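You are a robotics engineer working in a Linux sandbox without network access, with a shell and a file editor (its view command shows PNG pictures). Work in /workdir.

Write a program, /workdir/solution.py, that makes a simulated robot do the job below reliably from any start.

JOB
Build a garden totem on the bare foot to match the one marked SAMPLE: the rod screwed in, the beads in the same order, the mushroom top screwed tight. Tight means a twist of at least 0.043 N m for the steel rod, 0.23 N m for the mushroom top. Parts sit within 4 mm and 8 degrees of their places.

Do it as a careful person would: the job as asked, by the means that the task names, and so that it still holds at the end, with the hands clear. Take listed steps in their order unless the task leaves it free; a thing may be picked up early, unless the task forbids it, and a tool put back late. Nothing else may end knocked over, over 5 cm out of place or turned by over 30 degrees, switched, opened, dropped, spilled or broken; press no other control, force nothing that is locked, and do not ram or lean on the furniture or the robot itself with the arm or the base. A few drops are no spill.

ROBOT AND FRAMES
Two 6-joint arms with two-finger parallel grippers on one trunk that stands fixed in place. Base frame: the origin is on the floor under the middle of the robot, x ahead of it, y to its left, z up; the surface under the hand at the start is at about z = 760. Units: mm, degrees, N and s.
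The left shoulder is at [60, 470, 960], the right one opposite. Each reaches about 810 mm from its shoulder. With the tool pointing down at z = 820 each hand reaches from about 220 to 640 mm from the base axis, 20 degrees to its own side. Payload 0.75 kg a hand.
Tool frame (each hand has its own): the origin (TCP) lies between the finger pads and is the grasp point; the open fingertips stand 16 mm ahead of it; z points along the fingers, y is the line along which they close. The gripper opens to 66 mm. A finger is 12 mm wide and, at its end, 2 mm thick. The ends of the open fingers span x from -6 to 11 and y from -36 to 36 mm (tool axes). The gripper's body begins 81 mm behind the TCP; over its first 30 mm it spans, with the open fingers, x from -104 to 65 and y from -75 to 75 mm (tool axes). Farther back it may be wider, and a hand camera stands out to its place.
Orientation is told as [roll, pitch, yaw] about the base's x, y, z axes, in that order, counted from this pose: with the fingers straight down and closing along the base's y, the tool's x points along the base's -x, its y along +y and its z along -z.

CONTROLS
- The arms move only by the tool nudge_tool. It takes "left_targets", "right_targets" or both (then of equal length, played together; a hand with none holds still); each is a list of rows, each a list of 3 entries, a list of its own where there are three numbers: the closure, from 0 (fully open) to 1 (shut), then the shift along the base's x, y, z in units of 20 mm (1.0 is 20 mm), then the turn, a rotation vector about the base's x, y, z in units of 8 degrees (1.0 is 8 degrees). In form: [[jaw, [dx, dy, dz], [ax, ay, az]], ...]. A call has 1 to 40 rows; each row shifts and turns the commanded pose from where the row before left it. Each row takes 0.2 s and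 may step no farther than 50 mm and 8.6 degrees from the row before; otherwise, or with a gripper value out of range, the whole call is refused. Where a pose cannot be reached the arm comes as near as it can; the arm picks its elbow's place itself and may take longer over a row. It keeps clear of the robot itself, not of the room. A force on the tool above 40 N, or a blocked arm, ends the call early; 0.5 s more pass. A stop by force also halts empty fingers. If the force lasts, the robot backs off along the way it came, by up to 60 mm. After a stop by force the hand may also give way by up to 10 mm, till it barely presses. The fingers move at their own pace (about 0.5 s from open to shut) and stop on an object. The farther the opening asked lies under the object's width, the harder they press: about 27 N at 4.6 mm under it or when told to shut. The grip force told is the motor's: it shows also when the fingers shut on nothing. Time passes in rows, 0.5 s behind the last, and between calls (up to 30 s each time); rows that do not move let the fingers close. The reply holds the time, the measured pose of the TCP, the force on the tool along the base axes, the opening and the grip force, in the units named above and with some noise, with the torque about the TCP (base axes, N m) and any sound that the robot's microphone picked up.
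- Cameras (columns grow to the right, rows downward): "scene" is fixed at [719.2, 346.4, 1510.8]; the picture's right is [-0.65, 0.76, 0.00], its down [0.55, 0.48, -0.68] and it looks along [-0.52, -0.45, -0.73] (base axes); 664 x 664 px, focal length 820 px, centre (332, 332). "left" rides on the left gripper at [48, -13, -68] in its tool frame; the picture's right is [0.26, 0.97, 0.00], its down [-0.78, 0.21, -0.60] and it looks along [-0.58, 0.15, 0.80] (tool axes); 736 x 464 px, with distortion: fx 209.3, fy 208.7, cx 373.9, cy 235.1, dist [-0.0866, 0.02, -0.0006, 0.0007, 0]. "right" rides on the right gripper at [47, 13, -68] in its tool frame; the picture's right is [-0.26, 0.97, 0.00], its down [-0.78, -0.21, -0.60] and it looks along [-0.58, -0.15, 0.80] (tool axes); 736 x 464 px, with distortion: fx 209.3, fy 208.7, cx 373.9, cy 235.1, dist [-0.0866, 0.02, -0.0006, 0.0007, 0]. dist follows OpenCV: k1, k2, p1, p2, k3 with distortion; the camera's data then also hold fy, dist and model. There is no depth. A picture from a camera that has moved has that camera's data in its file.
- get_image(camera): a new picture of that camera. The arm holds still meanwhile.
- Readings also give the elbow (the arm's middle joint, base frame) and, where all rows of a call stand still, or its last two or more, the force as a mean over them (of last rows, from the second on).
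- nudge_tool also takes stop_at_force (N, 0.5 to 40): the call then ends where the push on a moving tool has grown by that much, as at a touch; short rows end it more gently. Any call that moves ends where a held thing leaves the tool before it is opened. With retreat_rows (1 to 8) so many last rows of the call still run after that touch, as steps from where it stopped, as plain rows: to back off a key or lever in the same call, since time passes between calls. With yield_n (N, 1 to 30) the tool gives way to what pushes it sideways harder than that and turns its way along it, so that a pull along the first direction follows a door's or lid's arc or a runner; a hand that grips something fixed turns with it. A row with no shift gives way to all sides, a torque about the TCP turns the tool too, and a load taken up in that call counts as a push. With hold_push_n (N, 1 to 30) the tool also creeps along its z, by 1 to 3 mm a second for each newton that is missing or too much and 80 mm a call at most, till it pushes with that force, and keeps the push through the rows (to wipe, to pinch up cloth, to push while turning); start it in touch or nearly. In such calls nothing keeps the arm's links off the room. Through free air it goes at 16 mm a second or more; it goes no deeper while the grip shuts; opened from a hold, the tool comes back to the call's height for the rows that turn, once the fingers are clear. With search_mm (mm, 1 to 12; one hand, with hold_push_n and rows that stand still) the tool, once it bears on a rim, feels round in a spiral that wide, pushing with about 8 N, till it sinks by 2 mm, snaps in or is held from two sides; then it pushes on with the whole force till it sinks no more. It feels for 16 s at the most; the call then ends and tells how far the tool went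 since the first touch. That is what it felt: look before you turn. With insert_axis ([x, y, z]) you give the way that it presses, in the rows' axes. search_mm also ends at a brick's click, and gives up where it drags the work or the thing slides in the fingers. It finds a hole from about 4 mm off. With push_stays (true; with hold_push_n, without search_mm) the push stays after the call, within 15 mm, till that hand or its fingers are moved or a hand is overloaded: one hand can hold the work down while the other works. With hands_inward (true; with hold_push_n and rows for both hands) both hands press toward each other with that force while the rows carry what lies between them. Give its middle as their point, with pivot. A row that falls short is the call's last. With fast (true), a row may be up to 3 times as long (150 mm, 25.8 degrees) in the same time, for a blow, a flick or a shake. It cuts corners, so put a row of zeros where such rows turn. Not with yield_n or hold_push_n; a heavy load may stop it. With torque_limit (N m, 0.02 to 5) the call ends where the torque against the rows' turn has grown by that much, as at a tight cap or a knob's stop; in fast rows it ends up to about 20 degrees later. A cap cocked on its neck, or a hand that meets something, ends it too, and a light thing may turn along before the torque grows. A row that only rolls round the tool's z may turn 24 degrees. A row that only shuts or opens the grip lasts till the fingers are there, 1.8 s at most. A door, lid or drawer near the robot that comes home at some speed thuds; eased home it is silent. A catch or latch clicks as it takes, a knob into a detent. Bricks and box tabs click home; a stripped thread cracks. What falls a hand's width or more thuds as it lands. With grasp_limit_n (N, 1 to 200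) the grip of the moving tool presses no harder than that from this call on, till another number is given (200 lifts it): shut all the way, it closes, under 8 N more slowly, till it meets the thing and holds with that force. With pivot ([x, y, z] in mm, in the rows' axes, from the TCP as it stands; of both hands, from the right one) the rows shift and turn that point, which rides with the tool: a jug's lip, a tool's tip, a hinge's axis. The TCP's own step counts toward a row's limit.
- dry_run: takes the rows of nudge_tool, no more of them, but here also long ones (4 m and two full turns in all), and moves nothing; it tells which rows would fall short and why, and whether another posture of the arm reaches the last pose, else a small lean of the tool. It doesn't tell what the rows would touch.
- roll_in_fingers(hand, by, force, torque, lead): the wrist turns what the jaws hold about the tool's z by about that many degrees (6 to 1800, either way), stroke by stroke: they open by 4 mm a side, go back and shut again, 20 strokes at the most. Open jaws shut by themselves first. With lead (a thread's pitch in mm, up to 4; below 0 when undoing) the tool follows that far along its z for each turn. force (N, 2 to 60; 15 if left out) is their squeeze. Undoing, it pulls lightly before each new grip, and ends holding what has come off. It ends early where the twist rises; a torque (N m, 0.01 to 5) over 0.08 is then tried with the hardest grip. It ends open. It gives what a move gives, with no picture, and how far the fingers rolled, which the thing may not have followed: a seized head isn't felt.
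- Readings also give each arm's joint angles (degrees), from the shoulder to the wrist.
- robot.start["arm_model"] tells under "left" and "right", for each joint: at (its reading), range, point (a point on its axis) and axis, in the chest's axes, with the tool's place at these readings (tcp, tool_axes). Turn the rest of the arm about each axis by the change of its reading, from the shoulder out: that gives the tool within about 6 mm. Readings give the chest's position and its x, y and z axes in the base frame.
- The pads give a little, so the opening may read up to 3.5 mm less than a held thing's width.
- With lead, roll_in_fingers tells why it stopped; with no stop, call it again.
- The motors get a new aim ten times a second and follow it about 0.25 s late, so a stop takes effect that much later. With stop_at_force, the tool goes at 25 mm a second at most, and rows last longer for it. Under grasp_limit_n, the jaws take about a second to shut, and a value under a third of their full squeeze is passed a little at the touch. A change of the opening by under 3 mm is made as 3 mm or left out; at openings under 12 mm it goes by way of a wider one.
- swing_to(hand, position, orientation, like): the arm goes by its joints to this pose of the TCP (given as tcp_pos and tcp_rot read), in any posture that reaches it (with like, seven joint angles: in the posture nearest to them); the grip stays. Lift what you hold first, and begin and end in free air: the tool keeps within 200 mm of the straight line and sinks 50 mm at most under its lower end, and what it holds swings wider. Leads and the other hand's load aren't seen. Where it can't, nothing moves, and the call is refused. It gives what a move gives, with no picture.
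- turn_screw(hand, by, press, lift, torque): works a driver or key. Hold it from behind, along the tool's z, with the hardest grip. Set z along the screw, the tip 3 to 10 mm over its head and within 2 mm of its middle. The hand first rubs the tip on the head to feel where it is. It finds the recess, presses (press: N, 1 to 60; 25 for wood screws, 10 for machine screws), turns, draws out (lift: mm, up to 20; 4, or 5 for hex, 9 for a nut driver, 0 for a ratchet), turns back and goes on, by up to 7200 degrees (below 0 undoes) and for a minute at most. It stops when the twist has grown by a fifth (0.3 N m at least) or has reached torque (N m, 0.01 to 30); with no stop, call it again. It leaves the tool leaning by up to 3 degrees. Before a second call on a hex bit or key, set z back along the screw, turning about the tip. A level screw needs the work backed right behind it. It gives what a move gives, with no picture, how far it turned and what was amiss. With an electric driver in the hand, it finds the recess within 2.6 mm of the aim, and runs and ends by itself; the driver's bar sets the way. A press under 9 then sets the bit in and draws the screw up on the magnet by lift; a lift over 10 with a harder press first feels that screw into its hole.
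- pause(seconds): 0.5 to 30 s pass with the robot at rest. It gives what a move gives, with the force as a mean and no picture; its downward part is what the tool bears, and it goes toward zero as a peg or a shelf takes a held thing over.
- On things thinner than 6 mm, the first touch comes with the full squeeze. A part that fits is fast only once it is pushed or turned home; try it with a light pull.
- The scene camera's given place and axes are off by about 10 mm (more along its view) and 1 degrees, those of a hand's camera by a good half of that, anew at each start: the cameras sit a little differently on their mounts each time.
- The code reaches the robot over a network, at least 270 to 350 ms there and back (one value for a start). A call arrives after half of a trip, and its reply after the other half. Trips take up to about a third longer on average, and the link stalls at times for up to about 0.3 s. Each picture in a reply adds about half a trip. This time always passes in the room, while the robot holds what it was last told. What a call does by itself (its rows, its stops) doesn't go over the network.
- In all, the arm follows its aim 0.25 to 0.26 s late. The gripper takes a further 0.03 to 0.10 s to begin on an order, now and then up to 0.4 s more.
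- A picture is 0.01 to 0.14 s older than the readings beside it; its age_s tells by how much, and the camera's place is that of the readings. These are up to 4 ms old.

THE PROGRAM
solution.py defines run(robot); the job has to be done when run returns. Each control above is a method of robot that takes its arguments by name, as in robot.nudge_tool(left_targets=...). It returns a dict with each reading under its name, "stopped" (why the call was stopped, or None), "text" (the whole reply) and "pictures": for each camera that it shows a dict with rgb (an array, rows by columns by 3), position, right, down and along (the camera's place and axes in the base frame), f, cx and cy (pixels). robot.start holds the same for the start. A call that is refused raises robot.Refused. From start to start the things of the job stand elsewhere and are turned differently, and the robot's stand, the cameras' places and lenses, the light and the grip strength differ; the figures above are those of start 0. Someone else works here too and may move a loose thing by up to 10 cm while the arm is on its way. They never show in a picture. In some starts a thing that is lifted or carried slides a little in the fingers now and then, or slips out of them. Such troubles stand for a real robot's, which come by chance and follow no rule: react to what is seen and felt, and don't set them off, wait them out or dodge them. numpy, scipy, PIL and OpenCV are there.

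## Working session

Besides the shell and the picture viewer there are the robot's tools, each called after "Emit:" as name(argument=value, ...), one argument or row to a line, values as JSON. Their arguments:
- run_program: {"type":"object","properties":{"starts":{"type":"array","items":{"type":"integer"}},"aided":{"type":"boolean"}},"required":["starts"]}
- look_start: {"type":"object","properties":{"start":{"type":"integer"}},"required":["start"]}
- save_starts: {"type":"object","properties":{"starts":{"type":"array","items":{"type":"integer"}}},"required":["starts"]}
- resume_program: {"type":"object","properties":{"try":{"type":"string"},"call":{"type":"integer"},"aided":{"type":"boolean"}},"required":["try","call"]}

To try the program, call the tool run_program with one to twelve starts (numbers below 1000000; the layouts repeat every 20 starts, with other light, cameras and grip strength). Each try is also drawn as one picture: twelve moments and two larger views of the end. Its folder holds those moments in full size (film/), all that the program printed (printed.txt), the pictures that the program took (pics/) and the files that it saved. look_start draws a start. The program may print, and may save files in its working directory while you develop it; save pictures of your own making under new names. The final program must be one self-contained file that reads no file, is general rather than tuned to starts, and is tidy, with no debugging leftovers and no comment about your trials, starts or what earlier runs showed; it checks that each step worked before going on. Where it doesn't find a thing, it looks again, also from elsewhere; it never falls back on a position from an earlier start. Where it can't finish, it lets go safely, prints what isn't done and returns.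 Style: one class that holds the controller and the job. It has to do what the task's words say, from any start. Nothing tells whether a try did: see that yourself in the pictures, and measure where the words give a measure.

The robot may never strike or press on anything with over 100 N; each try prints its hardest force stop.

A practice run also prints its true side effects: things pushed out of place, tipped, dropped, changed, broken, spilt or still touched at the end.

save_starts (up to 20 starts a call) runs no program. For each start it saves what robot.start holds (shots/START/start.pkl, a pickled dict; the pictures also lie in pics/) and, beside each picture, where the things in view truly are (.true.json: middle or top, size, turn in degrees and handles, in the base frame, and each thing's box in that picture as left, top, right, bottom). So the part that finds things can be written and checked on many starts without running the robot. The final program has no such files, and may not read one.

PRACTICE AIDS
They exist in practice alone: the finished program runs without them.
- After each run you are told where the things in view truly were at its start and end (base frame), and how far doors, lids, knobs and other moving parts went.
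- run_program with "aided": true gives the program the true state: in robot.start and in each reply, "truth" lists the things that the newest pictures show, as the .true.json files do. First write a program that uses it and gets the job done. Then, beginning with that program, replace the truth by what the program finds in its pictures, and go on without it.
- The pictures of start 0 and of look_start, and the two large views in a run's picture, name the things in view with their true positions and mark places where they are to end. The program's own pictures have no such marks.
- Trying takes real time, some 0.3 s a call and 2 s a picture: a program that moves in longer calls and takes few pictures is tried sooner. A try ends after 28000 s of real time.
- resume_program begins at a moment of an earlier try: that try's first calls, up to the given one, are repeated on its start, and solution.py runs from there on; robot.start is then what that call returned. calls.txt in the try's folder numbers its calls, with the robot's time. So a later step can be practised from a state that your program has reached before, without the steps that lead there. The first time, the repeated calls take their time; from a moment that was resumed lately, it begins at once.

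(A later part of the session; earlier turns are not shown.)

```bash
cd /workdir/src && sed -n 292,412p e_job.py
```

```text
            pose = fit_rod(view, expected, expected.place * FLAT, spread, view.carried + ROD_SOCKETS)
        else:
            pose = find_near(view, part, expected, play)
        return pose if pose and pose.quality > SEEN else None

    def check_hold(self, arm, view):
        """Corrects how the part sits in the fingers, if the picture shows that it has slid."""
        view = placed(view, arm.mount.eye, arm.mount.axes)
        if arm.part is ROD:
            seen = fit_rod(view, arm.held, GRIP_POINT, np.array([1, 0.5, 2, 0.02, 0.08, 0.02]),
                           finger_corners(self.reading(arm, "grip_width"), -45.0))
        else:
            seen = find_near(view, arm.part, arm.held, np.array([2, 1, 2.0]))
        if seen and seen.quality > SEEN:
            shift = np.linalg.norm(lower_end(arm.part, seen) - lower_end(arm.part, arm.held))
            axis = arm.held.axes[:, 2]
            if shift > arm.part.least_slide or tilt_between(axis_near(arm.part, seen, axis), axis) > 6 * DEG:
                arm.held = seen

    # Planning

    def seat(self, part):
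        """The height of a part's middle on the finished totem."""
        if part is ROD:
            return ROD_TIP - ROD_LENGTH / 2
        if part is TOP:
            return ROD_TIP - TOP_LEAD_IN - TOP_THREAD + part.height / 2
        below = itertools.takewhile(lambda bead: bead is not part, self.order)
        return FOOT_HEIGHT + sum(bead.height for bead in below) + part.height / 2

    def plan_placing(self, arm, part, held, maps):
        """The best tool axes that hold a part upright over the foot, with their ease; None if there are none."""
        lean, upright = upright_grip(part, held)
        if not PLACING_LEANS[0] <= lean <= PLACING_LEANS[1]:
            return None
        seat, points, choices = self.seat(part), gripper_points(opening_for(part)), []
        lowest = seat if part is ROD or part is TOP else release_height(part, held, upright, seat)
        for swing in np.arange(-105, 106, 15) * DEG:
            axes = about_z(heading(-shoulder_of(arm)) + swing) @ upright
            places = [Z * height - axes @ held.place for height in (lowest, part.entry + part.height / 2 + 20)]
            ease = ease_of(arm, maps, points, places, axes)
            if ease is not None:
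                choices.append(Record(axes=axes, ease=ease - (lowest - seat) / 100))
        return max(choices, key=lambda choice: choice.ease, default=None)

    def plan_grasp(self, part, pose):
        """The best way to take a part; one that needs no second grasp, if there is one."""
        maps, totem_maps = self.maps(part.name), self.maps(part.name, *self.built)
        frame, holds = tilt_to(axis_near(part, pose, Z)), []
        for arm, lean in itertools.product(self.arms, GRASP_LEANS):
            held = Record(place=GRIP_POINT - part.grip_level * leaning(0, lean)[2], axes=leaning(0, lean).T)
            placing, lean = self.plan_placing(arm, part, held, totem_maps), upright_grip(part, held)[0]
            worth = placing.ease if placing else -1 - 3 * abs(lean - np.clip(lean, *SETTING_LEANS))
            if lean > part.least_lean:
                holds.append((arm, held.axes.T, worth - abs(lean - BEST_LEAN) / 3 - 0.1 * arm.parked))
        for count, opening in ((72, opening_for(part)), (360, 2 * part.radius + 7)):
            points, choices = gripper_points(opening), []
            for (arm, hold, worth), way in itertools.product(holds, circle(count)):
                axes = frame @ about_z(heading(way)) @ hold
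                grasp = axes[2, 2] < -np.cos(61 * DEG) and abs(axes[2, 1]) < 0.45 and grasp_with(part, pose, axes, maps)
                if grasp:
                    places = [grasp.place, grasp.place + 25 * grasp.way, within_reach(arm, grasp.place + 140 * Z, axes)]
                    grasp.arm, grasp.opening, grasp.ease = arm, opening, ease_of(arm, maps, points, places, axes)
                    if grasp.ease is not None:
                        choices.append((worth + grasp.ease - abs(axes[2, 1]) / 2 - grasp.lack / 50, grasp))
            best = max(choices, key=lambda choice: choice[0], default=(0, None))[1]
            if best and best.ease > 0:
                break
        if not best:
            raise RuntimeError("the " + part.name + " can't be reached")
        return best

    def plan_strokes(self, part):
        """The arm, and its tool axes in clockwise order, for the widest stroke about the totem's axis."""
        maps, points, choices = self.maps(*self.built), gripper_points(opening_for(part)), []
        spot = Z * (self.seat(part) + part.turning_level + 3)
        for arm, lean in itertools.product(self.arms, np.array([0, 14, 22, 30, 38, 46]) * DEG):
            def free(axes):
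                q = joints_for(arm, spot - axes @ TURNING_POINT, axes)
                return in_range(q, -5 * DEG) and headroom(maps[8], arm_points(arm, q, points)).min() > 5

            swings = np.arange(56, -57, -8) if lean else np.arange(120, -121, -20)
            sweep = [leaning(heading(-shoulder_of(arm)) + swing * DEG, lean) for swing in swings]
            for run in [list(run) for passable, run in itertools.groupby(sweep, free) if passable]:
                angle = (len(run) - 1) * (swings[0] - swings[1]) * DEG
                choices.append(Record(arm=arm, sweep=run, angle=angle, fast=not lean, worth=angle - lean / 2))
        plan = max(choices, key=lambda choice: choice.worth, default=None)
        if not plan or plan.angle < 20 * DEG:
            raise RuntimeError("there is no room to turn the " + part.name)
        return plan

    # Handling the parts

    def approach(self, part):
        """Brings the open fingers round a part, looking on the way; None if it doesn't lie as was thought."""
        pose = self.find(part)
        grasp = self.plan_grasp(part, pose)
        arm = grasp.arm
        self.set_jaws(arm, grasp.opening)
        if grasp.ease < 0.3:
            self.travel(arm, within_reach(arm, grasp.place + 140 * Z, grasp.axes), grasp.axes)
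            self.look(arm)
            self.slide(arm, grasp.place + 65 * grasp.way, grasp.axes, 12)
        else:
            self.travel(arm, within_reach(arm, grasp.place + 65 * grasp.way, grasp.axes), grasp.axes)
        for height in (25, 0, None):
            view = self.look(arm)
            seen = self.sight(view, part, pose, np.full(3, 0.5)) if part is ROD else view.found.get(part.name)
            if not seen and height != 25 and (part is ROD or colour_share(view, part, pose) > 0.8):
                seen = pose
            if not seen:
                self.forget(part)
                return None
            before, after = axis_near(part, pose, Z), axis_near(part, seen, axis_near(part, pose, Z))
            if np.linalg.norm(seen.place - pose.place) > (12 if height == 25 else 5) or tilt_between(before, after) > 0.2:
                return None
            pose, grasp = seen, grasp_with(part, seen, turn(np.cross(before, after)) @ grasp.axes, self.maps(part.name))
            if not grasp:
                return None
            if height is not None:
                self.slide(arm, grasp.place + height * grasp.way, grasp.axes, 12)
```

```bash
cd /workdir/src && cat a_head.py d_room.py
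```

```text
"""Builds the garden totem: the rod screwed in, the beads as on the sample, the top screwed tight.

Lengths are in mm and angles in radians. Things are placed in the board's frame: its origin lies on
the board under the middle of the foot's cleats, z points up and the sample stands toward -y.
"""
import itertools
from types import SimpleNamespace as Record

import cv2
import numpy as np
from scipy.spatial import ConvexHull
from scipy.spatial.transform import Rotation

DEG = np.pi / 180
X, Y, Z = np.eye(3)
FLAT = X + Y

# The arms: two links and a wrist whose three axes meet.
SHOULDER = {"left": np.array([60.0, 470, 960]), "right": np.array([60.0, -470, 960])}
UPPER_ARM, ELBOW_BEND, FOREARM, HAND, LONGEST_SPAN = 305.9, 11.25 * DEG, 300.0, 200.0, 595.0
JOINT_MIN = np.array([-110, -60, 31, -160, 14, -168]) * DEG
JOINT_MAX = np.array([110, 68.5, 150, 160, 120, 168]) * DEG
JOINT_JERK = np.array([0.08, 0.1, 0.15, 0.18, 0.18, 0.2]) * DEG  # scatter of a stop, by friction
DOWN = np.diag([-1.0, 1.0, -1.0])
FULL_OPENING, FULL_GRIP = 66.0, 200.0
GRIP_POINT = np.array([3.0, 0, 7])  # where the pads hold best, in the tool's frame
TURNING_POINT = GRIP_POINT * Z

# The board and what is fixed on it.
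BOARD_LEVEL, BOARD_THICKNESS = 770.0, 10.0
BOARD_MIN, BOARD_MAX = np.array([-140.0, -235]), np.array([80.0, 235])
HOLDER, SAMPLE = np.array([-10.0, -85, 0]), np.array([32.0, -185, 0])
FOOT_HEIGHT, SAMPLE_HEIGHT = 30.0, 192.0
ROD_LENGTH, ROD_LEAD_IN, ROD_THREAD = 144.0, 3.0, 7.0
TOP_LEAD_IN, TOP_THREAD = 7.0, 5.0
ROD_TIP = FOOT_HEIGHT + ROD_LENGTH - ROD_LEAD_IN - ROD_THREAD
PITCH = 1.25
ROD_TWIST, TOP_TWIST = 0.043, 0.23

# Colours of upward faces against the grey of the foot, and the shade on upright faces.
PAINT = {"paper": (1.13, 0.99, 0.79), "wood": (1.13, 0.91, 0.65), "label": (1.3, 1.32, 1.35),
         "stone": (1, 1, 1), "brown": (0.85, 0.66, 0.54), "hole": (0.35, 0.35, 0.35), None: (1, 1, 1)}
SHADE = np.array([0.58, 0.54, 0.46])
TONE_SPREAD = np.array([0.35, 0.2, 0.08])


# Geometry

def unit(v):
    return v / np.maximum(np.linalg.norm(v, axis=-1, keepdims=True), 1e-9)


def turn(vector):
    return Rotation.from_rotvec(vector).as_matrix()


def turn_vector(matrix):
    return Rotation.from_matrix(matrix).as_rotvec()


def about_y(angle):
    c, s = np.cos(angle), np.sin(angle)
    return np.array([[c, 0, s], [0, 1, 0], [-s, 0, c]])


def about_z(angle):
    c, s = np.cos(angle), np.sin(angle)
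    return np.array([[c, -s, 0], [s, c, 0], [0, 0, 1]])


def heading(v):
    return np.arctan2(v[..., 1], v[..., 0])


def wrap(angle):
    return (angle + np.pi) % (2 * np.pi) - np.pi


def tilt_to(axis):
    """The shortest turn that takes z onto the axis."""
    way = heading(axis)
    return about_z(way) @ about_y(np.arccos(np.clip(axis[2], -1, 1))) @ about_z(-way)


def leaning(azimuth, lean):
    """Tool axes with the fingers down, leaning toward the azimuth, the camera's side underneath."""
    return about_z(azimuth) @ about_y(-lean) @ DOWN


def circle(count):
    angle = np.arange(count) * 2 * np.pi / count
    return np.stack([np.cos(angle), np.sin(angle), 0 * angle], 1)


def box(xs, ys, zs):
    return np.array(list(itertools.product(xs, ys, zs)), float)


def lathe(profile, count=36):
    """Corners of a turned shape whose profile is given as (radius, height) pairs."""
    widen = 2 / (1 + np.cos(np.pi / count))
    return np.concatenate([circle(count) * radius * widen + Z * z for radius, z in profile])


def posed(points, pose):
    return pose.place + points @ pose.axes.T


def upright_at(place):
    return Record(place=place, axes=np.eye(3))


def tilt_between(a, b):
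    return np.arccos(np.clip(a @ b, -1, 1))


def over_board(points, margin=0.0):
    return ((points[..., :2] > BOARD_MIN - margin) & (points[..., :2] < BOARD_MAX + margin)).all(-1)


# Kinematics

def forward(hand, q):
    """Tool position, tool axes and Jacobian in the base frame."""
    waist = about_z(q[0])
    forearm = waist @ about_y(q[1] + q[2])
    rolled = forearm @ about_z(q[3])
    axes = rolled @ about_y(q[4]) @ about_z(q[5])
    elbow = SHOULDER[hand] + UPPER_ARM * (waist @ about_y(q[1] + ELBOW_BEND))[:, 2]
    wrist = elbow + FOREARM * forearm[:, 2]
    tcp = wrist + HAND * axes[:, 2]
    hinges = np.array([Z, waist[:, 1], waist[:, 1], forearm[:, 2], rolled[:, 1], axes[:, 2]])
    levers = tcp - np.array([SHOULDER[hand], SHOULDER[hand], elbow, wrist, wrist, wrist])
    return tcp, axes, np.c_[np.cross(hinges, levers), hinges].T


def inverse(hand, tcp, axes):
    """Joint angles with the elbow up; out of reach, the arm is stretched toward the pose."""
    wrist = tcp - HAND * axes[:, 2] - SHOULDER[hand]
    out, span = np.hypot(*wrist[:2]), np.linalg.norm(wrist)
    cosine = (UPPER_ARM ** 2 + span ** 2 - FOREARM ** 2) / (2 * UPPER_ARM * span)
    upper = np.arctan2(out, wrist[2]) - np.arccos(np.clip(cosine, -1, 1))
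    fore = np.arctan2(out - UPPER_ARM * np.sin(upper), wrist[2] - UPPER_ARM * np.cos(upper))
    rest = (about_z(heading(wrist)) @ about_y(fore)).T @ axes
    return np.array([heading(wrist), upper - ELBOW_BEND, fore - upper + ELBOW_BEND, heading(rest[:, 2]),
                     np.arccos(np.clip(rest[2, 2], -1, 1)), np.arctan2(rest[2, 1], -rest[2, 0])])


def true_pose(hand, model, q):
    """The tool's pose in the board's frame. The model holds six joint offsets and the board's place and turn."""
    tcp, axes, _ = forward(hand, q + model[:6])
    board = about_z(model[9])
    return Record(place=(tcp - model[6:9]) @ board, axes=board.T @ axes)


def joints_for(arm, place, axes):
    board = about_z(arm.model[9])
    return inverse(arm.hand, arm.model[6:9] + board @ place, board @ axes) - arm.model[:6]


def in_range(q, slack=0.0):
    return bool(((q > JOINT_MIN - slack) & (q < JOINT_MAX + slack)).all())


def shoulder_of(arm):
    return (SHOULDER[arm.hand] - arm.model[6:9]) @ about_z(arm.model[9])


def within_reach(arm, place, axes):
    """The place, drawn level toward the shoulder as far as the arm's length asks."""
    wrist = place - HAND * axes[:, 2] - shoulder_of(arm)
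    excess = np.hypot(*wrist[:2]) - np.sqrt(max(LONGEST_SPAN ** 2 - wrist[2] ** 2, 0))
    return place - unit(wrist * FLAT) * max(excess, 0)


def dead_band(q):
    """How far each joint's command lies from its angle at rest: the middle (sag) and half the width."""
    fore = FOREARM * np.sin(q[1] + q[2])
    out = UPPER_ARM * np.sin(q[1] + ELBOW_BEND) + fore
    return (np.array([0, -0.00256 * out, -0.0015 * fore, 0, -0.1, 0]) * DEG,
            np.array([0.14, 0.1 + 0.00157 * out, 0.45, 0.15, 0.2, 0.2]) * DEG)


def fewest_joints(jacobian, miss):
    """The joint step that takes out a miss best, given that each joint that moves stops a little off."""
    choices = []
    for used in itertools.product((0, 1), repeat=6):
        columns = jacobian * used
        step = np.linalg.solve(columns.T @ columns + 30 * np.eye(6), columns.T @ miss)
        step = np.sign(step) * used * np.maximum(np.abs(step), 1.5 * JOINT_JERK)
        choices.append((((miss - jacobian @ step) ** 2).sum() + ((columns * JOINT_JERK) ** 2).sum(), step))
    return min(choices, key=lambda choice: choice[0])[1]


def read_pose(reply, hand):
    axes = Rotation.from_euler("xyz", reply[hand + "_tcp_rot"], degrees=True).as_matrix() @ DOWN
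    return np.array(reply[hand + "_tcp_pos"], float), axes


def read_joints(reply, hand):
    """The six joint angles, sharpened by the finer reading of the tool's pose."""
    side = -1 if hand == "left" else 1
    q = np.radians(reply[hand + "_joint angles"])[[0, 1, 3, 4, 5, 6]] * [side, 1, 1, side, 1, side]
    tcp, axes = read_pose(reply, hand)
    place, frame, jacobian = forward(hand, q)
    weighted = jacobian.T * np.repeat([1 / 150 ** 2, 1], 3)
    miss = np.r_[tcp - place, turn_vector(axes @ frame.T)]
    return q + np.linalg.solve(weighted @ jacobian + np.eye(6), weighted @ miss)


# Room for the arm

MAP_CELL, MAP_HALF = 2.0, 500.0
EASE_OF_MARGIN = {22: 1.1, 14: 1.05, 8: 0.9, 4: 0.6, 2: 0.1, 0: -1.0, -2: -2.0}


def height_maps(bodies):
    """The height of the table and of what is on it, with everything widened by each of the margins."""
    heights = np.full((int(2 * MAP_HALF / MAP_CELL) + 1,) * 2, -BOARD_THICKNESS, np.float32)
    fixed = [body.corners for body in BOARD if body.paint != "paper"]
    for corners in sorted(fixed + bodies, key=lambda corners: corners[:, 2].max()):
        cv2.fillConvexPoly(heights, cv2.convexHull(cells_of(corners)), float(corners[:, 2].max()))
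    return {margin: cv2.morphologyEx(heights, cv2.MORPH_DILATE if margin > 0 else cv2.MORPH_ERODE, disc_of(abs(margin)))
            for margin in EASE_OF_MARGIN}


def disc_of(radius):
    return cv2.getStructuringElement(cv2.MORPH_ELLIPSE, (2 * int(radius / MAP_CELL) + 1,) * 2)


def cells_of(points):
    return np.round(np.clip(points[:, :2] + MAP_HALF, 0, 2 * MAP_HALF) / MAP_CELL).astype(np.int32)


def headroom(heights, points):
    """How far each point keeps above the map."""
    columns, rows = cells_of(points).T
    return points[:, 2] - heights[rows, columns]


def skin(sections, gap=9.0):
    """Points all over a body that is given by rectangular sections: z, the span in x and the span in y."""
    points = []
    for ends in zip(sections, sections[1:]):
        first, last = np.array([[[x0, y0, z], [x1, y1, z]] for z, x0, x1, y0, y1 in ends], float)
        size = np.maximum(first[1] - first[0], last[1] - last[0]) + np.abs(first[0] - last[0]) * Z
        shares = box(*[np.linspace(0, 1, 2 + int(length / gap)) for length in size])
        shares = shares[((shares == 0) | (shares == 1)).any(1)]
        low, high = first[:, None] + shares[:, 2:] * (last - first)[:, None]
        points.append(low + shares * (high - low))
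    return np.concatenate(points)


FINGER = skin([(16, -2, 10, 0, 2), (-45, -26, 28, 5, 27), (-75, -20, 20, 5, 27)], 7)
GRIPPER_BODY = np.r_[skin([(-74, -20, 20, -75, 75), (-100, -26, 24, -75, 75)]),  # the fingers' rail
                     skin([(-69, 35, 60, -24, 24), (-82, 22, 65, -24, 24), (-95, 22, 60, -24, 24)]),  # the camera
                     skin([(-87, -39, 33, -25, 25), (-100, -39, 33, -40, 40)]),  # the motor
                     skin([(-95, -104, -96, -25, 25), (-117, -114, -39, -25, 25)]),  # the housing beside it
                     skin([(-115, -39, 39, -39, 39), (-220, -39, 39, -39, 39)], 14)]  # the wrist


def gripper_points(opening):
    return np.r_[FINGER + Y * opening / 2, (FINGER + Y * opening / 2) * [1, -1, 1], GRIPPER_BODY]


def arm_points(arm, q, tool_points):
    """The given points on the tool, and points under the forearm, in the board's frame."""
    tool = true_pose(arm.hand, arm.model, q)
    forearm = about_z(q[0] - arm.model[9]) @ about_y(q[1] + q[2])
    underside = box((35,), (-35, -12, 12, 35), np.arange(0, -FOREARM, -20))
    return np.r_[posed(tool_points, tool), tool.place - HAND * tool.axes[:, 2] + underside @ forearm.T]


def ease_of(arm, maps, tool_points, places, axes):
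    """How well the arm can pass these places with these tool axes: from 1 down, or None if it can't."""
    qs = [joints_for(arm, place, axes) for place in places]
    if not all(in_range(q) for q in qs):
        return None
    points = np.concatenate([arm_points(arm, q, tool_points) for q in qs])
    limits = np.minimum(qs - JOINT_MIN, JOINT_MAX - qs).min() / (12 * DEG)
    strain, crowding = 0.3 * max(1 - limits, 0) + np.abs(qs)[:, [3, 5]].max(0) @ [0.2, 0.1], 10
    for margin, ease in EASE_OF_MARGIN.items():
        close = headroom(maps[margin], points) < 1.5
        if not close.any():
            return ease - strain - 0.2 * crowding / (crowding + 10)
        points, crowding = points[close], close.sum()
    return None


def line_between(arm, start, place, axes, step=25.0, swing=8 * DEG):
    """Joint angles along the straight way from a pose to another."""
    vector = turn_vector(axes @ start.axes.T)
    count = int(np.ceil(max(np.linalg.norm(place - start.place) / step, np.linalg.norm(vector) / swing, 1)))
    poses = [(start.place + share * (place - start.place), turn(share * vector) @ start.axes)
             for share in np.arange(1, count + 1) / count]
    return [joints_for(arm, within_reach(arm, *pose), pose[1]) for pose in poses]


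def route_between(arm, maps, tool_points, start, place, axes):
    """Joint angles straight up, across at the lowest safe height, and straight down."""
    goal = Record(place=place, axes=axes)
    for height in np.arange(40, 400, 20):
        up, down = (line_between(arm, end, end.place + Z * max(height - end.place[2], 0), end.axes)
                    for end in (start, goal))
        count = 2 + int((np.abs(down[-1] - up[-1]) / np.array([3.5, 3.5, 4, 6, 6, 7]) / DEG).max())
        across = np.linspace(up[-1], down[-1], count)
        if all(in_range(q, 4 * DEG) and headroom(maps[22], arm_points(arm, q, tool_points)).min() > 15 for q in across):
            return up + list(across[1:]) + down[-2::-1] + [joints_for(arm, place, axes)]
    raise RuntimeError("no free way for the " + arm.hand + " arm")


def axis_near(part, pose, way):
    """The part's axis; for a part that is alike at both ends, the end that points more this way."""
    axis = pose.axes[:, 2]
    return -axis if part is not TOP and axis @ way < 0 else axis


def upright_grip(part, held):
    """The tool's lean that holds a part upright, and the tool's axes that do so at azimuth zero."""
    up = axis_near(part, held, -Z - 0.1 * X)
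    lean = np.arctan2(-up[0], -up[2])
    return lean, tilt_to(leaning(0, lean) @ up).T @ leaning(0, lean)


def lower_end(part, held):
    return held.place - axis_near(part, held, -Z - 0.1 * X) * part.height / 2


def opening_for(part):
    return min(2 * part.radius + 20, FULL_OPENING)


def grasp_with(part, pose, axes, maps):
    """Where these tool axes take a part, with the fingertips just clear of the ground; None if they can't."""
    way = unit(Z - axes[:, 1] * axes[2, 1])
    place = pose.place + axis_near(part, pose, Z) * part.grip_level - axes @ GRIP_POINT
    tips = box((-1, 4, 9), np.linspace(2 * part.radius - 3, opening_for(part) + 4, 6) / 2, (16,))
    lack = 2.5 - headroom(maps[2], place + np.r_[tips, tips * [1, -1, 1]] @ axes.T).min()
    place = place + way * max(lack, 0) / way[2]
    return Record(place=place, axes=axes, way=way, pose=pose, lack=max(lack, 0)) if lack < 8 else None


def pinched(pose, tool):
    """How a part in this pose sits in the tool once the fingers have shut and squared it."""
    axes = tool.axes.T @ pose.axes
    return Record(place=(pose.place - tool.place) @ tool.axes * [1, 0, 1],
                  axes=turn(np.cross(axes[:, 2], axes[:, 2] * [1, 0, 1])) @ axes)


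def release_height(part, held, axes, seat):
    """How low a bead's middle can be led down the rod before the fingers or the palm meet something."""
    fingers = np.concatenate(finger_corners(2 * part.radius))
    lowest = min(((fingers - held.place) @ axes[2]).min(), -part.height / 2)
    return max(seat - part.height / 2 - lowest + 1.5, ROD_TIP + (74 + held.place[2]) / axes[2, 2])
```

```bash
cd /workdir/src && cat c_parts.py dev.py
```

```text
# The loose parts

def describe_part(name, colour, bodies, patches, petals=0):
    """A part about its middle, z along its hole. Patches are its holes or its stem's end, as (radius, z)."""
    corners = np.concatenate(bodies)
    corners = corners[ConvexHull(corners).vertices]
    radius, _, half = corners.max(0)
    return Record(name=name, colour=colour, petals=petals, patches=patches, painted=corners, corners=corners,
                  radius=radius, height=2 * half, solids=[solid(body) for body in bodies],
                  bulk=lathe([(radius, -half), (radius, half)], 12), grip_level=0.0, turning_level=0.0,
                  least_lean=-np.pi, entry=ROD_TIP, capture=3.0, least_slide=2.5, thread=0.0)


def describe_bead(colour, profile, petals=0, petal_offset=0.0):
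    """`profile` gives the upper half of the turned shape, or of each petal."""
    half = profile[-1][1]
    profile = profile + [(r, -z) for r, z in profile]
    bodies = [lathe(profile)]
    if petals:
        bodies = [lathe(profile, 16) + spot * petal_offset for spot in circle(petals)]
        bodies.append(lathe([(petal_offset, -half), (petal_offset, half)], 16))
    holes = [(BORE, half - COUNTERSINK), (BORE, COUNTERSINK - half)]
    bead = describe_part(colour + " bead", colour, bodies, holes, petals)
    bead.solids += [solid(lathe([(r, z), (r, z * 1.001)], 24), "hole", 3 * COUNTERSINK) for r, z in holes]
    return bead


def describe_top(dome):
    top = describe_part("mushroom top", "red", [lathe(dome)], [(STEM, -dome[-1][1])])
    stem = lathe([top.patches[0], (STEM, dome[0][1])])
    top.corners = np.r_[top.corners, stem]
    top.solids.append(solid(stem, "label"))
    top.grip_level = top.turning_level = dome[1][1] - 1
    top.capture, top.thread = 1.6, TOP_THREAD
    return top


def describe_rod():
    end = ROD_LENGTH / 2
    rod = describe_part("steel rod", None, [lathe([(3.3, -end), (4, 0.7 - end), (4, end - 0.7), (3.3, end)], 16)], [])
    rod.grip_level, rod.turning_level, rod.least_lean = 48 - end, end - 22, 24 * DEG
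    rod.entry, rod.capture, rod.least_slide, rod.thread = FOOT_HEIGHT, 1.5, 4.5, ROD_THREAD
    return rod


def arc(width, height, level=0.0, steps=6):
    """A quarter of an ellipse, as a profile."""
    return [(width * np.cos(a), level + height * np.sin(a)) for a in np.linspace(0, np.pi / 2, steps + 1)]


BORE, COUNTERSINK, STEM = 4.65, 1.3, 12.0
BEADS = [describe_bead("blue", [(24.8, 11), (21, 15)]),
         describe_bead("yellow", [(8.1, 5), (6.5, 6.8), (2.6, 7.5)], 8, 19.3),
         describe_bead("green", [(r, min(z, 18)) for r, z in arc(20.6, 20.8, steps=10)[:9]]),
         describe_bead("pink", [(10.2, 5.6), (9, 7), (6, 7.5)], 6, 15.2),
         describe_bead("purple", [(17, 9), (12.6, 13)])]
TOP, ROD = describe_top([(24.9, -5.2)] + arc(24.9, 20.3, -0.8, 10)), describe_rod()
PARTS = {part.name: part for part in BEADS + [TOP, ROD]}

# For each colour: its range of hues, the least chroma and brightness, and a looser test that holds in shade too.
COLOURS = {"blue": ((160, 220), 0.15, -1.5, (-4.5, -10, 0)), "yellow": ((17, 42), 0.35, -1.5, (0, 0, 7)),
           "green": ((55, 130), 0.2, -1.5, (0, 0, 8)), "pink": ((-82, -39), 0.12, -0.4, (0, 0, -12)),
           "purple": ((-138, -85), 0.17, -1.5, (0, 0, -13)), "red": ((-37, -17), 0.45, -1.5, (0, 0, -9))}


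def sort_colours(view):
    """Adds to the view, for each colour, where it surely shows and where it may."""
    tones = tone(cv2.GaussianBlur(view.rgb, (0, 0), 0.8) / view.white)
    flat = tones[..., 1:] * [0.5 ** 0.5, (2 / 3) ** 0.5]
    hue, chroma = heading(flat) / DEG, np.linalg.norm(flat, axis=-1)
    view.light = np.exp(tones[..., 0]).astype(np.float32)
    view.surely = {name: ((hue - low) % 360 < high - low) & (chroma > least) & (tones[..., 0] > darkest)
                   for name, ((low, high), least, darkest, _) in COLOURS.items()}
    free = ~np.any(list(view.surely.values()), 0)
    view.maybe = {name: view.surely[name] | (free & (tones @ tests[3] > 1)) for name, tests in COLOURS.items()}


def grown(mask, pixels):
    return cv2.distanceTransform((~mask).astype(np.uint8), cv2.DIST_L2, 3) <= pixels


def blobs_of(view, colour, allowed, count=8):
    """For the largest patches of a colour, the rays round what surely and what maybe belongs to them."""
    def tidy(mask):
        return cv2.morphologyEx((mask & allowed).astype(np.uint8), cv2.MORPH_OPEN, np.ones((3, 3))) > 0

    def rays_round(mask):
        return rays(view, cv2.convexHull(cv2.findNonZero(mask.astype(np.uint8)))[:, 0].astype(float))

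    surely, maybe = tidy(view.surely[colour]), tidy(view.maybe[colour])
    labels = cv2.connectedComponents(grown(surely, 3).astype(np.uint8))[1] * surely
    areas = np.bincount(labels[surely], minlength=1)
    return [(rays_round(labels == k), rays_round(maybe & grown(labels == k, 0.6 * areas[k] ** 0.5)))
            for k in np.argsort(-areas)[:count] if areas[k] > 50]


def middle_ray(ways):
    frame = tilt_to(unit(ways.mean(0)))
    return unit(frame @ ((ways @ frame).min(0) + (ways @ frame).max(0)))


def spread_of_axes(part, tilts):
    """Axes for a part tilted by each of these angles every way, and turned two ways if it has petals."""
    spins = (0, np.pi / part.petals) if part.petals else (0,)
    return np.array([tilt_to(np.sin(tilt) * way + np.cos(tilt) * Z) @ about_z(spin) for tilt in tilts
                     for way in circle(1 + int(np.sin(tilt) * (11 if part.petals else 20))) for spin in spins])


def match_blob(view, part, blob, guesses):
    """Moves each guessed pose till the part's outline spans the blob, sharpens the best few and picks one."""
    frame, sides = tilt_to(middle_ray(blob[0])), circle(24)
    extents = np.stack([(ways @ frame / (ways @ frame[:, 2:]) @ sides.T).max(0) for ways in blob])
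    normals = (sides - extents[0][:, None] * Z) @ frame.T
    pixel = np.linalg.norm(guesses.place - view.eye, axis=1)[:, None, None] / view.focal[0]
    state, firmness = np.zeros_like(guesses.spread), guesses.spread ** -2
    for blur in (8, 4, 2, 1.5, 1, 1):
        places, axes = guesses.place + state[:, :3], turn(state[:, 3:]) @ guesses.axes
        levers = part.painted @ axes.transpose(0, 2, 1)
        points = (levers + places[:, None] - view.eye) @ frame
        spans = sides @ (points / points[..., 2:]).transpose(0, 2, 1)
        levers = np.take_along_axis(levers, spans.argmax(2)[..., None], 1)
        misses = (extents - spans.max(2)[:, None]) * view.focal[0]
        weights = 1 / (blur ** 2 + misses ** 2)
        jacobian = np.concatenate([np.broadcast_to(normals, levers.shape), np.cross(levers, normals)], -1) / pixel
        across = jacobian.transpose(0, 2, 1)
        pull = across @ (weights * misses).sum(1)[..., None] - (firmness * state)[..., None]
        state += np.linalg.solve(across * weights.sum(1)[:, None] @ jacobian + firmness[:, None] * np.eye(6), pull)[..., 0]
    costs = (guesses.rarity + np.log1p(misses ** 2).sum((1, 2)) / 2 + 2 * np.log1p(firmness * state ** 2 / 2).sum(1)
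             - 15 * patch_merit(view, part, places, axes))
    guesses.state, fits = state, []
    while len(fits) < 5 and costs.min() < np.inf:
        k = costs.argmin()
        fits.append((fit_part(view, part, subset(guesses, k)), costs[k]))
        costs[(axes[..., 2] @ axes[k, :, 2] > np.cos(15 * DEG)) & (np.linalg.norm(places - places[k], axis=1) < 5)
              & (guesses.rarity >= guesses.rarity[k])] = np.inf
    return max(fits, key=lambda fit: fit[0].quality - 0.006 * fit[1])[0]


def patch_merit(view, part, places, axes):
    """For each pose, how clearly a hole or the stem shows where it should."""
    light = view.light * view.maybe[part.colour] if part is TOP else view.light
    merit = np.zeros(len(places))
    for radius, z in part.patches:
        patch, ring = (pick_up_colours(light, project(view, places[:, None] + points @ axes.transpose(0, 2, 1)))
                       for points in (circle(8) * radius * 0.5 + Z * z, circle(12) * radius * 1.7 + Z * z))
        facing = np.sign(z) * (unit(view.eye - places - axes[..., 2] * z) * axes[..., 2]).sum(1)
        clarity = 1 - (patch.mean(1) + 0.1) / (np.median(ring, 1) + 0.1)
        merit += np.clip(facing * 4 - 0.6, 0, 1) * (np.clip(clarity * 2.5, 0, 1) - 0.3)
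    return merit


def fit_part(view, part, guess):
    """Sharpens a matched pose by the part's edges; its quality is the share of them that shows."""
    def pose_for(x):
        return guess.place + x[:3], turn(x[3:]) @ guess.axes

    def pixels_for(x):
        return project(relative(view, *pose_for(x)), edges.points)

    paint = cv2.GaussianBlur(view.maybe[part.colour].astype(np.float32), (0, 0), 1.0)
    kinds = np.array([body.paint or "" for body in part.solids])
    state, gap = guess.state, np.clip(250 / np.linalg.norm(guess.place - view.eye), 1.5, 3)
    for reach, blurs in ((5, (2.5, 1.5, 1)), (3, (1, 0.7, 0.7))):
        edges = outline(part.solids, relative(view, *pose_for(state)), gap)
        edges = subset(edges, (edges.behind < 0) | (kinds[edges.owner] != ""))
        if len(edges.points) < 10:
            return Record(place=guess.place, axes=guess.axes, quality=0.0)
        kind = kinds[edges.owner][:, None]
        sections, painted = cross_sections(view.rgb, edges, reach) / view.white, cross_sections(paint, edges, reach)
        darker = np.clip(slopes(sections.max(-1)) * 20, 0, 1)[:, 2:-2]
        trust = np.select([kind == "", kind == "hole"], [painted[:, :-8] * (1 - painted[:, 8:]), darker],
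                          1 - painted[:, :-8])
        steps = best_steps(np.linalg.norm(slopes(sections), axis=-1), 0.08, trust)
        state, _, weights = fit_edges(edges, steps, pixels_for, state, np.diag(guess.spread ** 2), blurs)
    place, axes = pose_for(state)
    return Record(place=place, axes=axes, quality=weights.mean())


def resting_guesses(view, part, way):
    """Ways in which the part may lie on the board or the table, with its middle on this ray."""
    axes = spread_of_axes(part, np.arange(0, 181 if part is TOP else 91, 18) * DEG)
    heights = -(part.corners @ axes[:, 2].T).min(0)
    axes, levels = np.r_[axes, axes], np.repeat([0, -BOARD_THICKNESS], len(axes))
    places = view.eye + way * ((levels + np.tile(heights, 2) - view.eye[2]) / way[2])[:, None]
    upright = axes[:, 2, 2] > 0.999
    spread = np.where(upright[:, None], [30, 30, 0.7, 0.01, 0.01, 0.5], [30, 30, 3, 0.15, 0.15, 0.5])
    at_edge = over_board(places, part.radius) & ~over_board(places, -5)
    rarity = ~upright * (np.where(at_edge, 5.0, 10.0) + 20 * (part is TOP))
    guesses = Record(place=places, axes=axes, spread=spread, rarity=rarity)
    return subset(guesses, np.where(levels == 0, over_board(places, 10), ~over_board(places, -10)))


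def covered_by(view, corners):
    """The pixels that a convex body with these corners takes up."""
    mask = np.zeros(view.rgb.shape[:2], np.uint8)
    corners = corners[(corners - view.eye) @ view.axes[:, 2] > 10]
    if len(corners):
        cv2.fillConvexPoly(mask, cv2.convexHull(project(view, corners).clip(-2000, 2000).astype(np.int32)), 1)
    return mask > 0


def find_resting(view, part):
    """The best fitting pose of a part that lies loose in view, or None."""
    found = []
    for blob in blobs_of(view, part.colour, ~covered_by(view, BOARD[SAMPLE_STACK].corners)):
        way = middle_ray(blob[0])
        distance = (10 - view.eye[2]) / min(way[2], -0.05)
        size = np.linalg.norm(blob[0] - way, axis=1).max() * distance / part.radius
        whole = in_picture(view, project(view, view.eye + 100 * blob[0])).all()
        if whole and 0.6 < size < 1.7 and over_board(view.eye + way * distance, 220):
            found.append(match_blob(view, part, blob, resting_guesses(view, part, way)))
    return max(found, key=lambda fit: fit.quality, default=None)


def find_near(view, part, expected, play):
    """The pose of a part that should be about where it is expected, give or take its play; or None."""
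    blobs = blobs_of(view, part.colour, grown(covered_by(view, posed(part.bulk, expected)), 25), 1)
    if not blobs:
        return None
    axes = spread_of_axes(part, np.arange(0, 55, 18) * DEG)
    kept = axes[:, 2, 2] > 0.999
    guesses = Record(place=np.tile(expected.place, (len(axes), 1)), axes=expected.axes @ axes,
                     spread=np.where(kept[:, None], np.r_[play, 0.04, 0.04, 0.3], np.r_[2.5 * play, 0.15, 0.15, 0.3]),
                     rarity=np.where(kept, 0.0, 15.0))
    return match_blob(view, part, blobs[0], guesses)


def colour_share(view, part, pose):
    """How much of a part's outline, were it in this pose, is filled with its colour."""
    inside = covered_by(view, posed(part.painted, pose))
    return (inside & view.maybe[part.colour]).sum() / max(inside.sum(), 200)


def read_order(view, foot):
    """The beads on the foot at this place, from the bottom up; None if the view doesn't show them all."""
    front = (circle(48)[np.arange(-4, 5)] * 0.9 + np.linspace(-0.3, 0.4, 8)[:, None, None] * Z).reshape(-1, 3)
    front = front @ about_z(-heading(view.eye - foot))
    paints = {colour: mask.astype(np.float32) for colour, mask in view.surely.items()}

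    def shares(order):
        tops = FOOT_HEIGHT + np.cumsum([bead.height for bead in order])
        bands = [foot + Z * (top - bead.height / 2) + front * (FLAT * bead.radius + Z * bead.height)
                 for bead, top in zip(order, tops)]
        return [pick_up_colours(paints[bead.colour], project(view, band)).mean() for bead, band in zip(order, bands)]

    order = max(itertools.permutations(BEADS), key=lambda order: sum(shares(order)))
    return list(order) if min(shares(order)) > 0.4 else None


def fit_rod(view, expected, pivot, spread, hiding=()):
    """Fits the shiny rod by its edges; it may have shifted, and turned about the pivot, by about `spread`."""
    def pose_for(x):
        turned = turn(x[..., 3:])
        return pivot + x[..., :3] + turned @ (expected.place - pivot), turned @ expected.axes

    def edges_for(x):
        place, axes = pose_for(x)
        solids = ROD.solids + [solid((corners - place) @ axes, edged=False) for corners in hiding]
        return outline(solids, relative(view, place, axes), 2.0)

    edges, chance = edges_for(np.zeros(6)), np.random.default_rng(0)
    if len(edges.points) < 20:
        return Record(place=expected.place, axes=expected.axes, quality=0.0)
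    soft = cv2.GaussianBlur(view.rgb, (0, 0), 1.0) / view.white.astype(np.float32)
    weights = np.where(np.abs(edges.points[:, 2]) > ROD_LENGTH / 2 - 1, 2.0, 1.0)
    trials = chance.normal(size=(600, 6)) * spread
    for _ in range(5):
        places, axes = pose_for(trials)
        pixels = project(view, places[:, None] + edges.points @ axes.transpose(0, 2, 1))
        inner, outer = (pick_up_colours(soft, pixels + step * edges.normals) for step in (-1.5, 1.5))
        merit = (np.clip(np.linalg.norm(outer - inner, axis=-1) / 0.2, 0, 1) @ weights / weights.sum()
                 - 0.005 * ((trials / spread) ** 2).sum(1))
        best = trials[np.argsort(-merit)[:20]]
        trials = np.r_[best, best[chance.integers(0, 10, 300)] + chance.normal(size=(300, 6)) * best.std(0) / 2]
    state, edges = best[0], edges_for(best[0])
    steps = best_steps(np.linalg.norm(slopes(cross_sections(view.rgb, edges, 3) / view.white), axis=-1), 0.12, 1)
    state, _, weights = fit_edges(edges, steps, lambda x: project(relative(view, *pose_for(x)), edges.points),
                                  state, np.diag(spread ** 2), (1, 0.7, 0.7))
    place, axes = pose_for(state)
    return Record(place=place, axes=axes, quality=weights.sum() / (len(weights) + 10))




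# ---- development layer: logging only ----
import pickle, time, traceback, builtins
np.set_printoptions(suppress=True, linewidth=250, precision=1)
LOG = open("log.txt", "w")
STATE = None


class Proxy:
    def __init__(s, robot):
        s.r, s.n, s.truth, s.t, s.start, s.Refused, s.pics = robot, 0, {}, 0.0, robot.start, robot.Refused, 0
        s.note(robot.start)

    def note(s, r):
        for t in r.get("truth", []):
            s.truth[t["name"]] = dict(t, n=s.n)
        s.t = r.get("t", s.t)

    def __getattr__(s, name):
        def call(**kw):
            r = getattr(s.r, name)(**kw)
            s.n += 1
            s.note(r)
            ex = [l for l in r["text"].split("\n") if not l.startswith(("left_", "right_", "chest", "t:", "taken", "left joints", "right joints", "truth"))]
            if ex:
                say("   #", ex)
            return r
        return call


def say(*a):
    builtins.print("%4d %5.0f" % (PROXY.n, PROXY.t), *a, file=LOG, flush=True)


def print(*a):
    say("PRINT", *a)
    builtins.print(PROXY.n, *a)


def brief(x):
    if isinstance(x, Record):
        if hasattr(x, "name"): return x.name
        if hasattr(x, "hand"): return x.hand
        if hasattr(x, "rgb"): return "view"
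        if hasattr(x, "sweep"): return "plan(%s %d)" % (x.arm.hand, x.angle / DEG)
        if hasattr(x, "place"): return "pose(%s z%s%s)" % (x.place, x.axes[:, 2].round(2).tolist(), " q%.2f" % x.quality if hasattr(x, "quality") else "")
        return "rec"
    if isinstance(x, np.ndarray): return str(x) if x.ndim == 1 else "M"
    if isinstance(x, tuple): return "(" + ", ".join(map(brief, x)) + ")"
    if isinstance(x, (float, np.floating)): return "%.2f" % x
    return str(x)


class Dev(TotemBuilder):
    views = []

    def frame(s):
        T = s.robot.truth
        if "totem board" not in T: return None
        if not hasattr(s, "fr"):
            f = T["totem board"]; B = about_z(np.radians(f["yaw"] + 90))
            s.fr = np.array(f["centre"]) * FLAT + B @ [30, 0, 0] + 770 * Z, B
        return s.fr

    def true(s, name):
        t = s.robot.truth.get(name); fr = s.frame()
        return None if not (t and fr) else Record(p=(np.array(t["centre"]) - fr[0]) @ fr[1], tilt=t.get("tilt", 0), yaw=t.get("yaw", 0), age=s.robot.n - t["n"])

    def tell(s, name):
        t = s.true(name)
        return "-" if not t else "%s t%d y%d%s" % (t.p, t.tilt, t.yaw, " (old)" if t.age else "")

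    def look(s, arm):
        t0 = time.process_time(); v = super().look(arm); tool = s.tool(arm)
        out = []
        for name, pose in v.found.items():
            t = s.true(name)
            out.append("%s %s t%d/%s q%.2f" % (name[:2], pose.place - t.p if t else pose.place, np.arccos(min(1, pose.axes[2, 2])) / DEG, t.tilt if t else "?", pose.quality))
        say("  look", arm.hand, "q%.2f" % v.quality, "at", tool.place, "dq", arm.model[:6] / DEG, "foot", s.foot[:2], "cpu %.1f" % (time.process_time() - t0), "|", "; ".join(out))
        if arm.part:
            say("     held", arm.part.name, "est", posed(arm.held.place, tool), "t%d" % (np.arccos(abs((tool.axes @ arm.held.axes)[2, 2])) / DEG), "true", s.tell(arm.part.name), "foot", s.tell("bare totem foot"), "w", s.reading(arm, "grip_width"))
        s.views.append(dict(n=s.robot.n, hand=arm.hand, eye=v.eye, axes=v.axes, white=v.white, quality=v.quality, tool=vars(tool), mount=(arm.mount.eye, arm.mount.axes), lens=(v.focal, v.middle, v.dist),
                            opening=float(s.reading(arm, "grip_width")), part=arm.part and arm.part.name, held=arm.part and vars(arm.held), built=list(s.built), foot=s.foot,
                            truth={k: vars(s.true(k)) for k in s.robot.truth if s.true(k)}, poses={k: vars(p) for k, p in s.poses.items()}))
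        return v

    def check_hold(s, arm, view):
        before = arm.held; super().check_hold(arm, view)
        if arm.held is not before:
            say("     hold changed", brief(before), "->", brief(arm.held), "est", posed(arm.held.place, s.tool(arm)))

    def stroke(s, plan, part, height, force, push):
        y0 = s.true(part.name); r = super().stroke(plan, part, height, force, push); y1 = s.true(part.name)
        say("  stroke h%.1f f%d" % (height, force), "Tz %.2f" % r, "turn", y0 and round((y0.yaw - y1.yaw + 30) % 360 - 30), s.tell(part.name), "foot", s.tell("bare totem foot"), "Fz", s.fz)
        return r

    def sweep(s, plan, orientations, height, free=True):
        r = super().sweep(plan, orientations, height, free)
        if not free: s.fz = s.reading(plan.arm, "wrist_force")
        return r

    def plan_grasp(s, part, pose):
        g = super().plan_grasp(part, pose)
        say("  grasp", part.name, g.arm.hand, "pose", brief(pose), "true", s.tell(part.name), "q", joints_for(g.arm, g.place, g.axes) / DEG, "lean %d" % (upright_grip(part, pinched(pose, g))[0] / DEG), "lack %.1f ease %.1f" % (g.lack, g.ease))
        return g

    def touch_down(s, arm, axes, offset, depth):
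        r = super().touch_down(arm, axes, offset, depth)
        say("  touch", offset, "got %.1f" % r, "end", posed(lower_end(arm.part, arm.held), s.tool(arm)), "F", s.reading(arm, "wrist_force"), "true", s.tell(arm.part.name), "foot", s.tell("bare totem foot"))
        return r

    def set_jaws(s, arm, opening, force=FULL_GRIP):
        super().set_jaws(arm, opening, force)

    def attempt(s, step, *parts):
        s.saved[s.robot.n] = pickle.dumps(dict(arms=[{**vars(a), "part": a.part and a.part.name, "mount": Record(**{**vars(a.mount), "rgb": None})} for a in s.arms], poses=s.poses, built=s.built, foot=s.foot,
                                               last_spots=s.last_spots, order=[b.name for b in s.order or []], fr=s.frame()))
        say("== STEP", step.__name__, *map(brief, parts))
        return super().attempt(step, *parts)


def traced(name):
    inner = getattr(Dev, name)
    def outer(s, *a, **k):
        try:
            r = inner(s, *a, **k)
        except Exception as e:
            say(" ", name, *map(brief, a), "RAISED", e); raise
        part = next((x for x in a if isinstance(x, Record) and hasattr(x, "name")), None)
        say(" ", name, *map(brief, a), "->", brief(r), "| true " + s.tell(part.name) if part else "")
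        return r
    outer.__name__ = name
    setattr(Dev, name, outer)


for _name in ("approach", "pick_up", "sight", "set_down", "let_go", "spare_thread", "begin_strokes", "recover", "lock_on", "view_spot"):
    traced(_name)


def run(robot):
    global PROXY
    PROXY = Proxy(robot)
    b = Dev(PROXY); b.saved = {}
    try:
        if STATE:
            st = pickle.loads(STATE[0]); PROXY.n = STATE[1]
            for a, d in zip(b.arms, st.pop("arms")):
                vars(a).update(d); a.part = a.part and PARTS[a.part]
            vars(b).update(st); b.order = [PARTS[n] for n in b.order]
            steps = b.steps; b.steps = lambda: itertools.islice(steps(), STATE[2], None)
        b.build()
        say("END", *[(n, b.tell(n)) for n in PARTS])
    except Exception:
        say(traceback.format_exc()); builtins.print(traceback.format_exc()[-600:])
    finally:
        pickle.dump((b.views, b.saved), open("views.pkl", "wb"))
```

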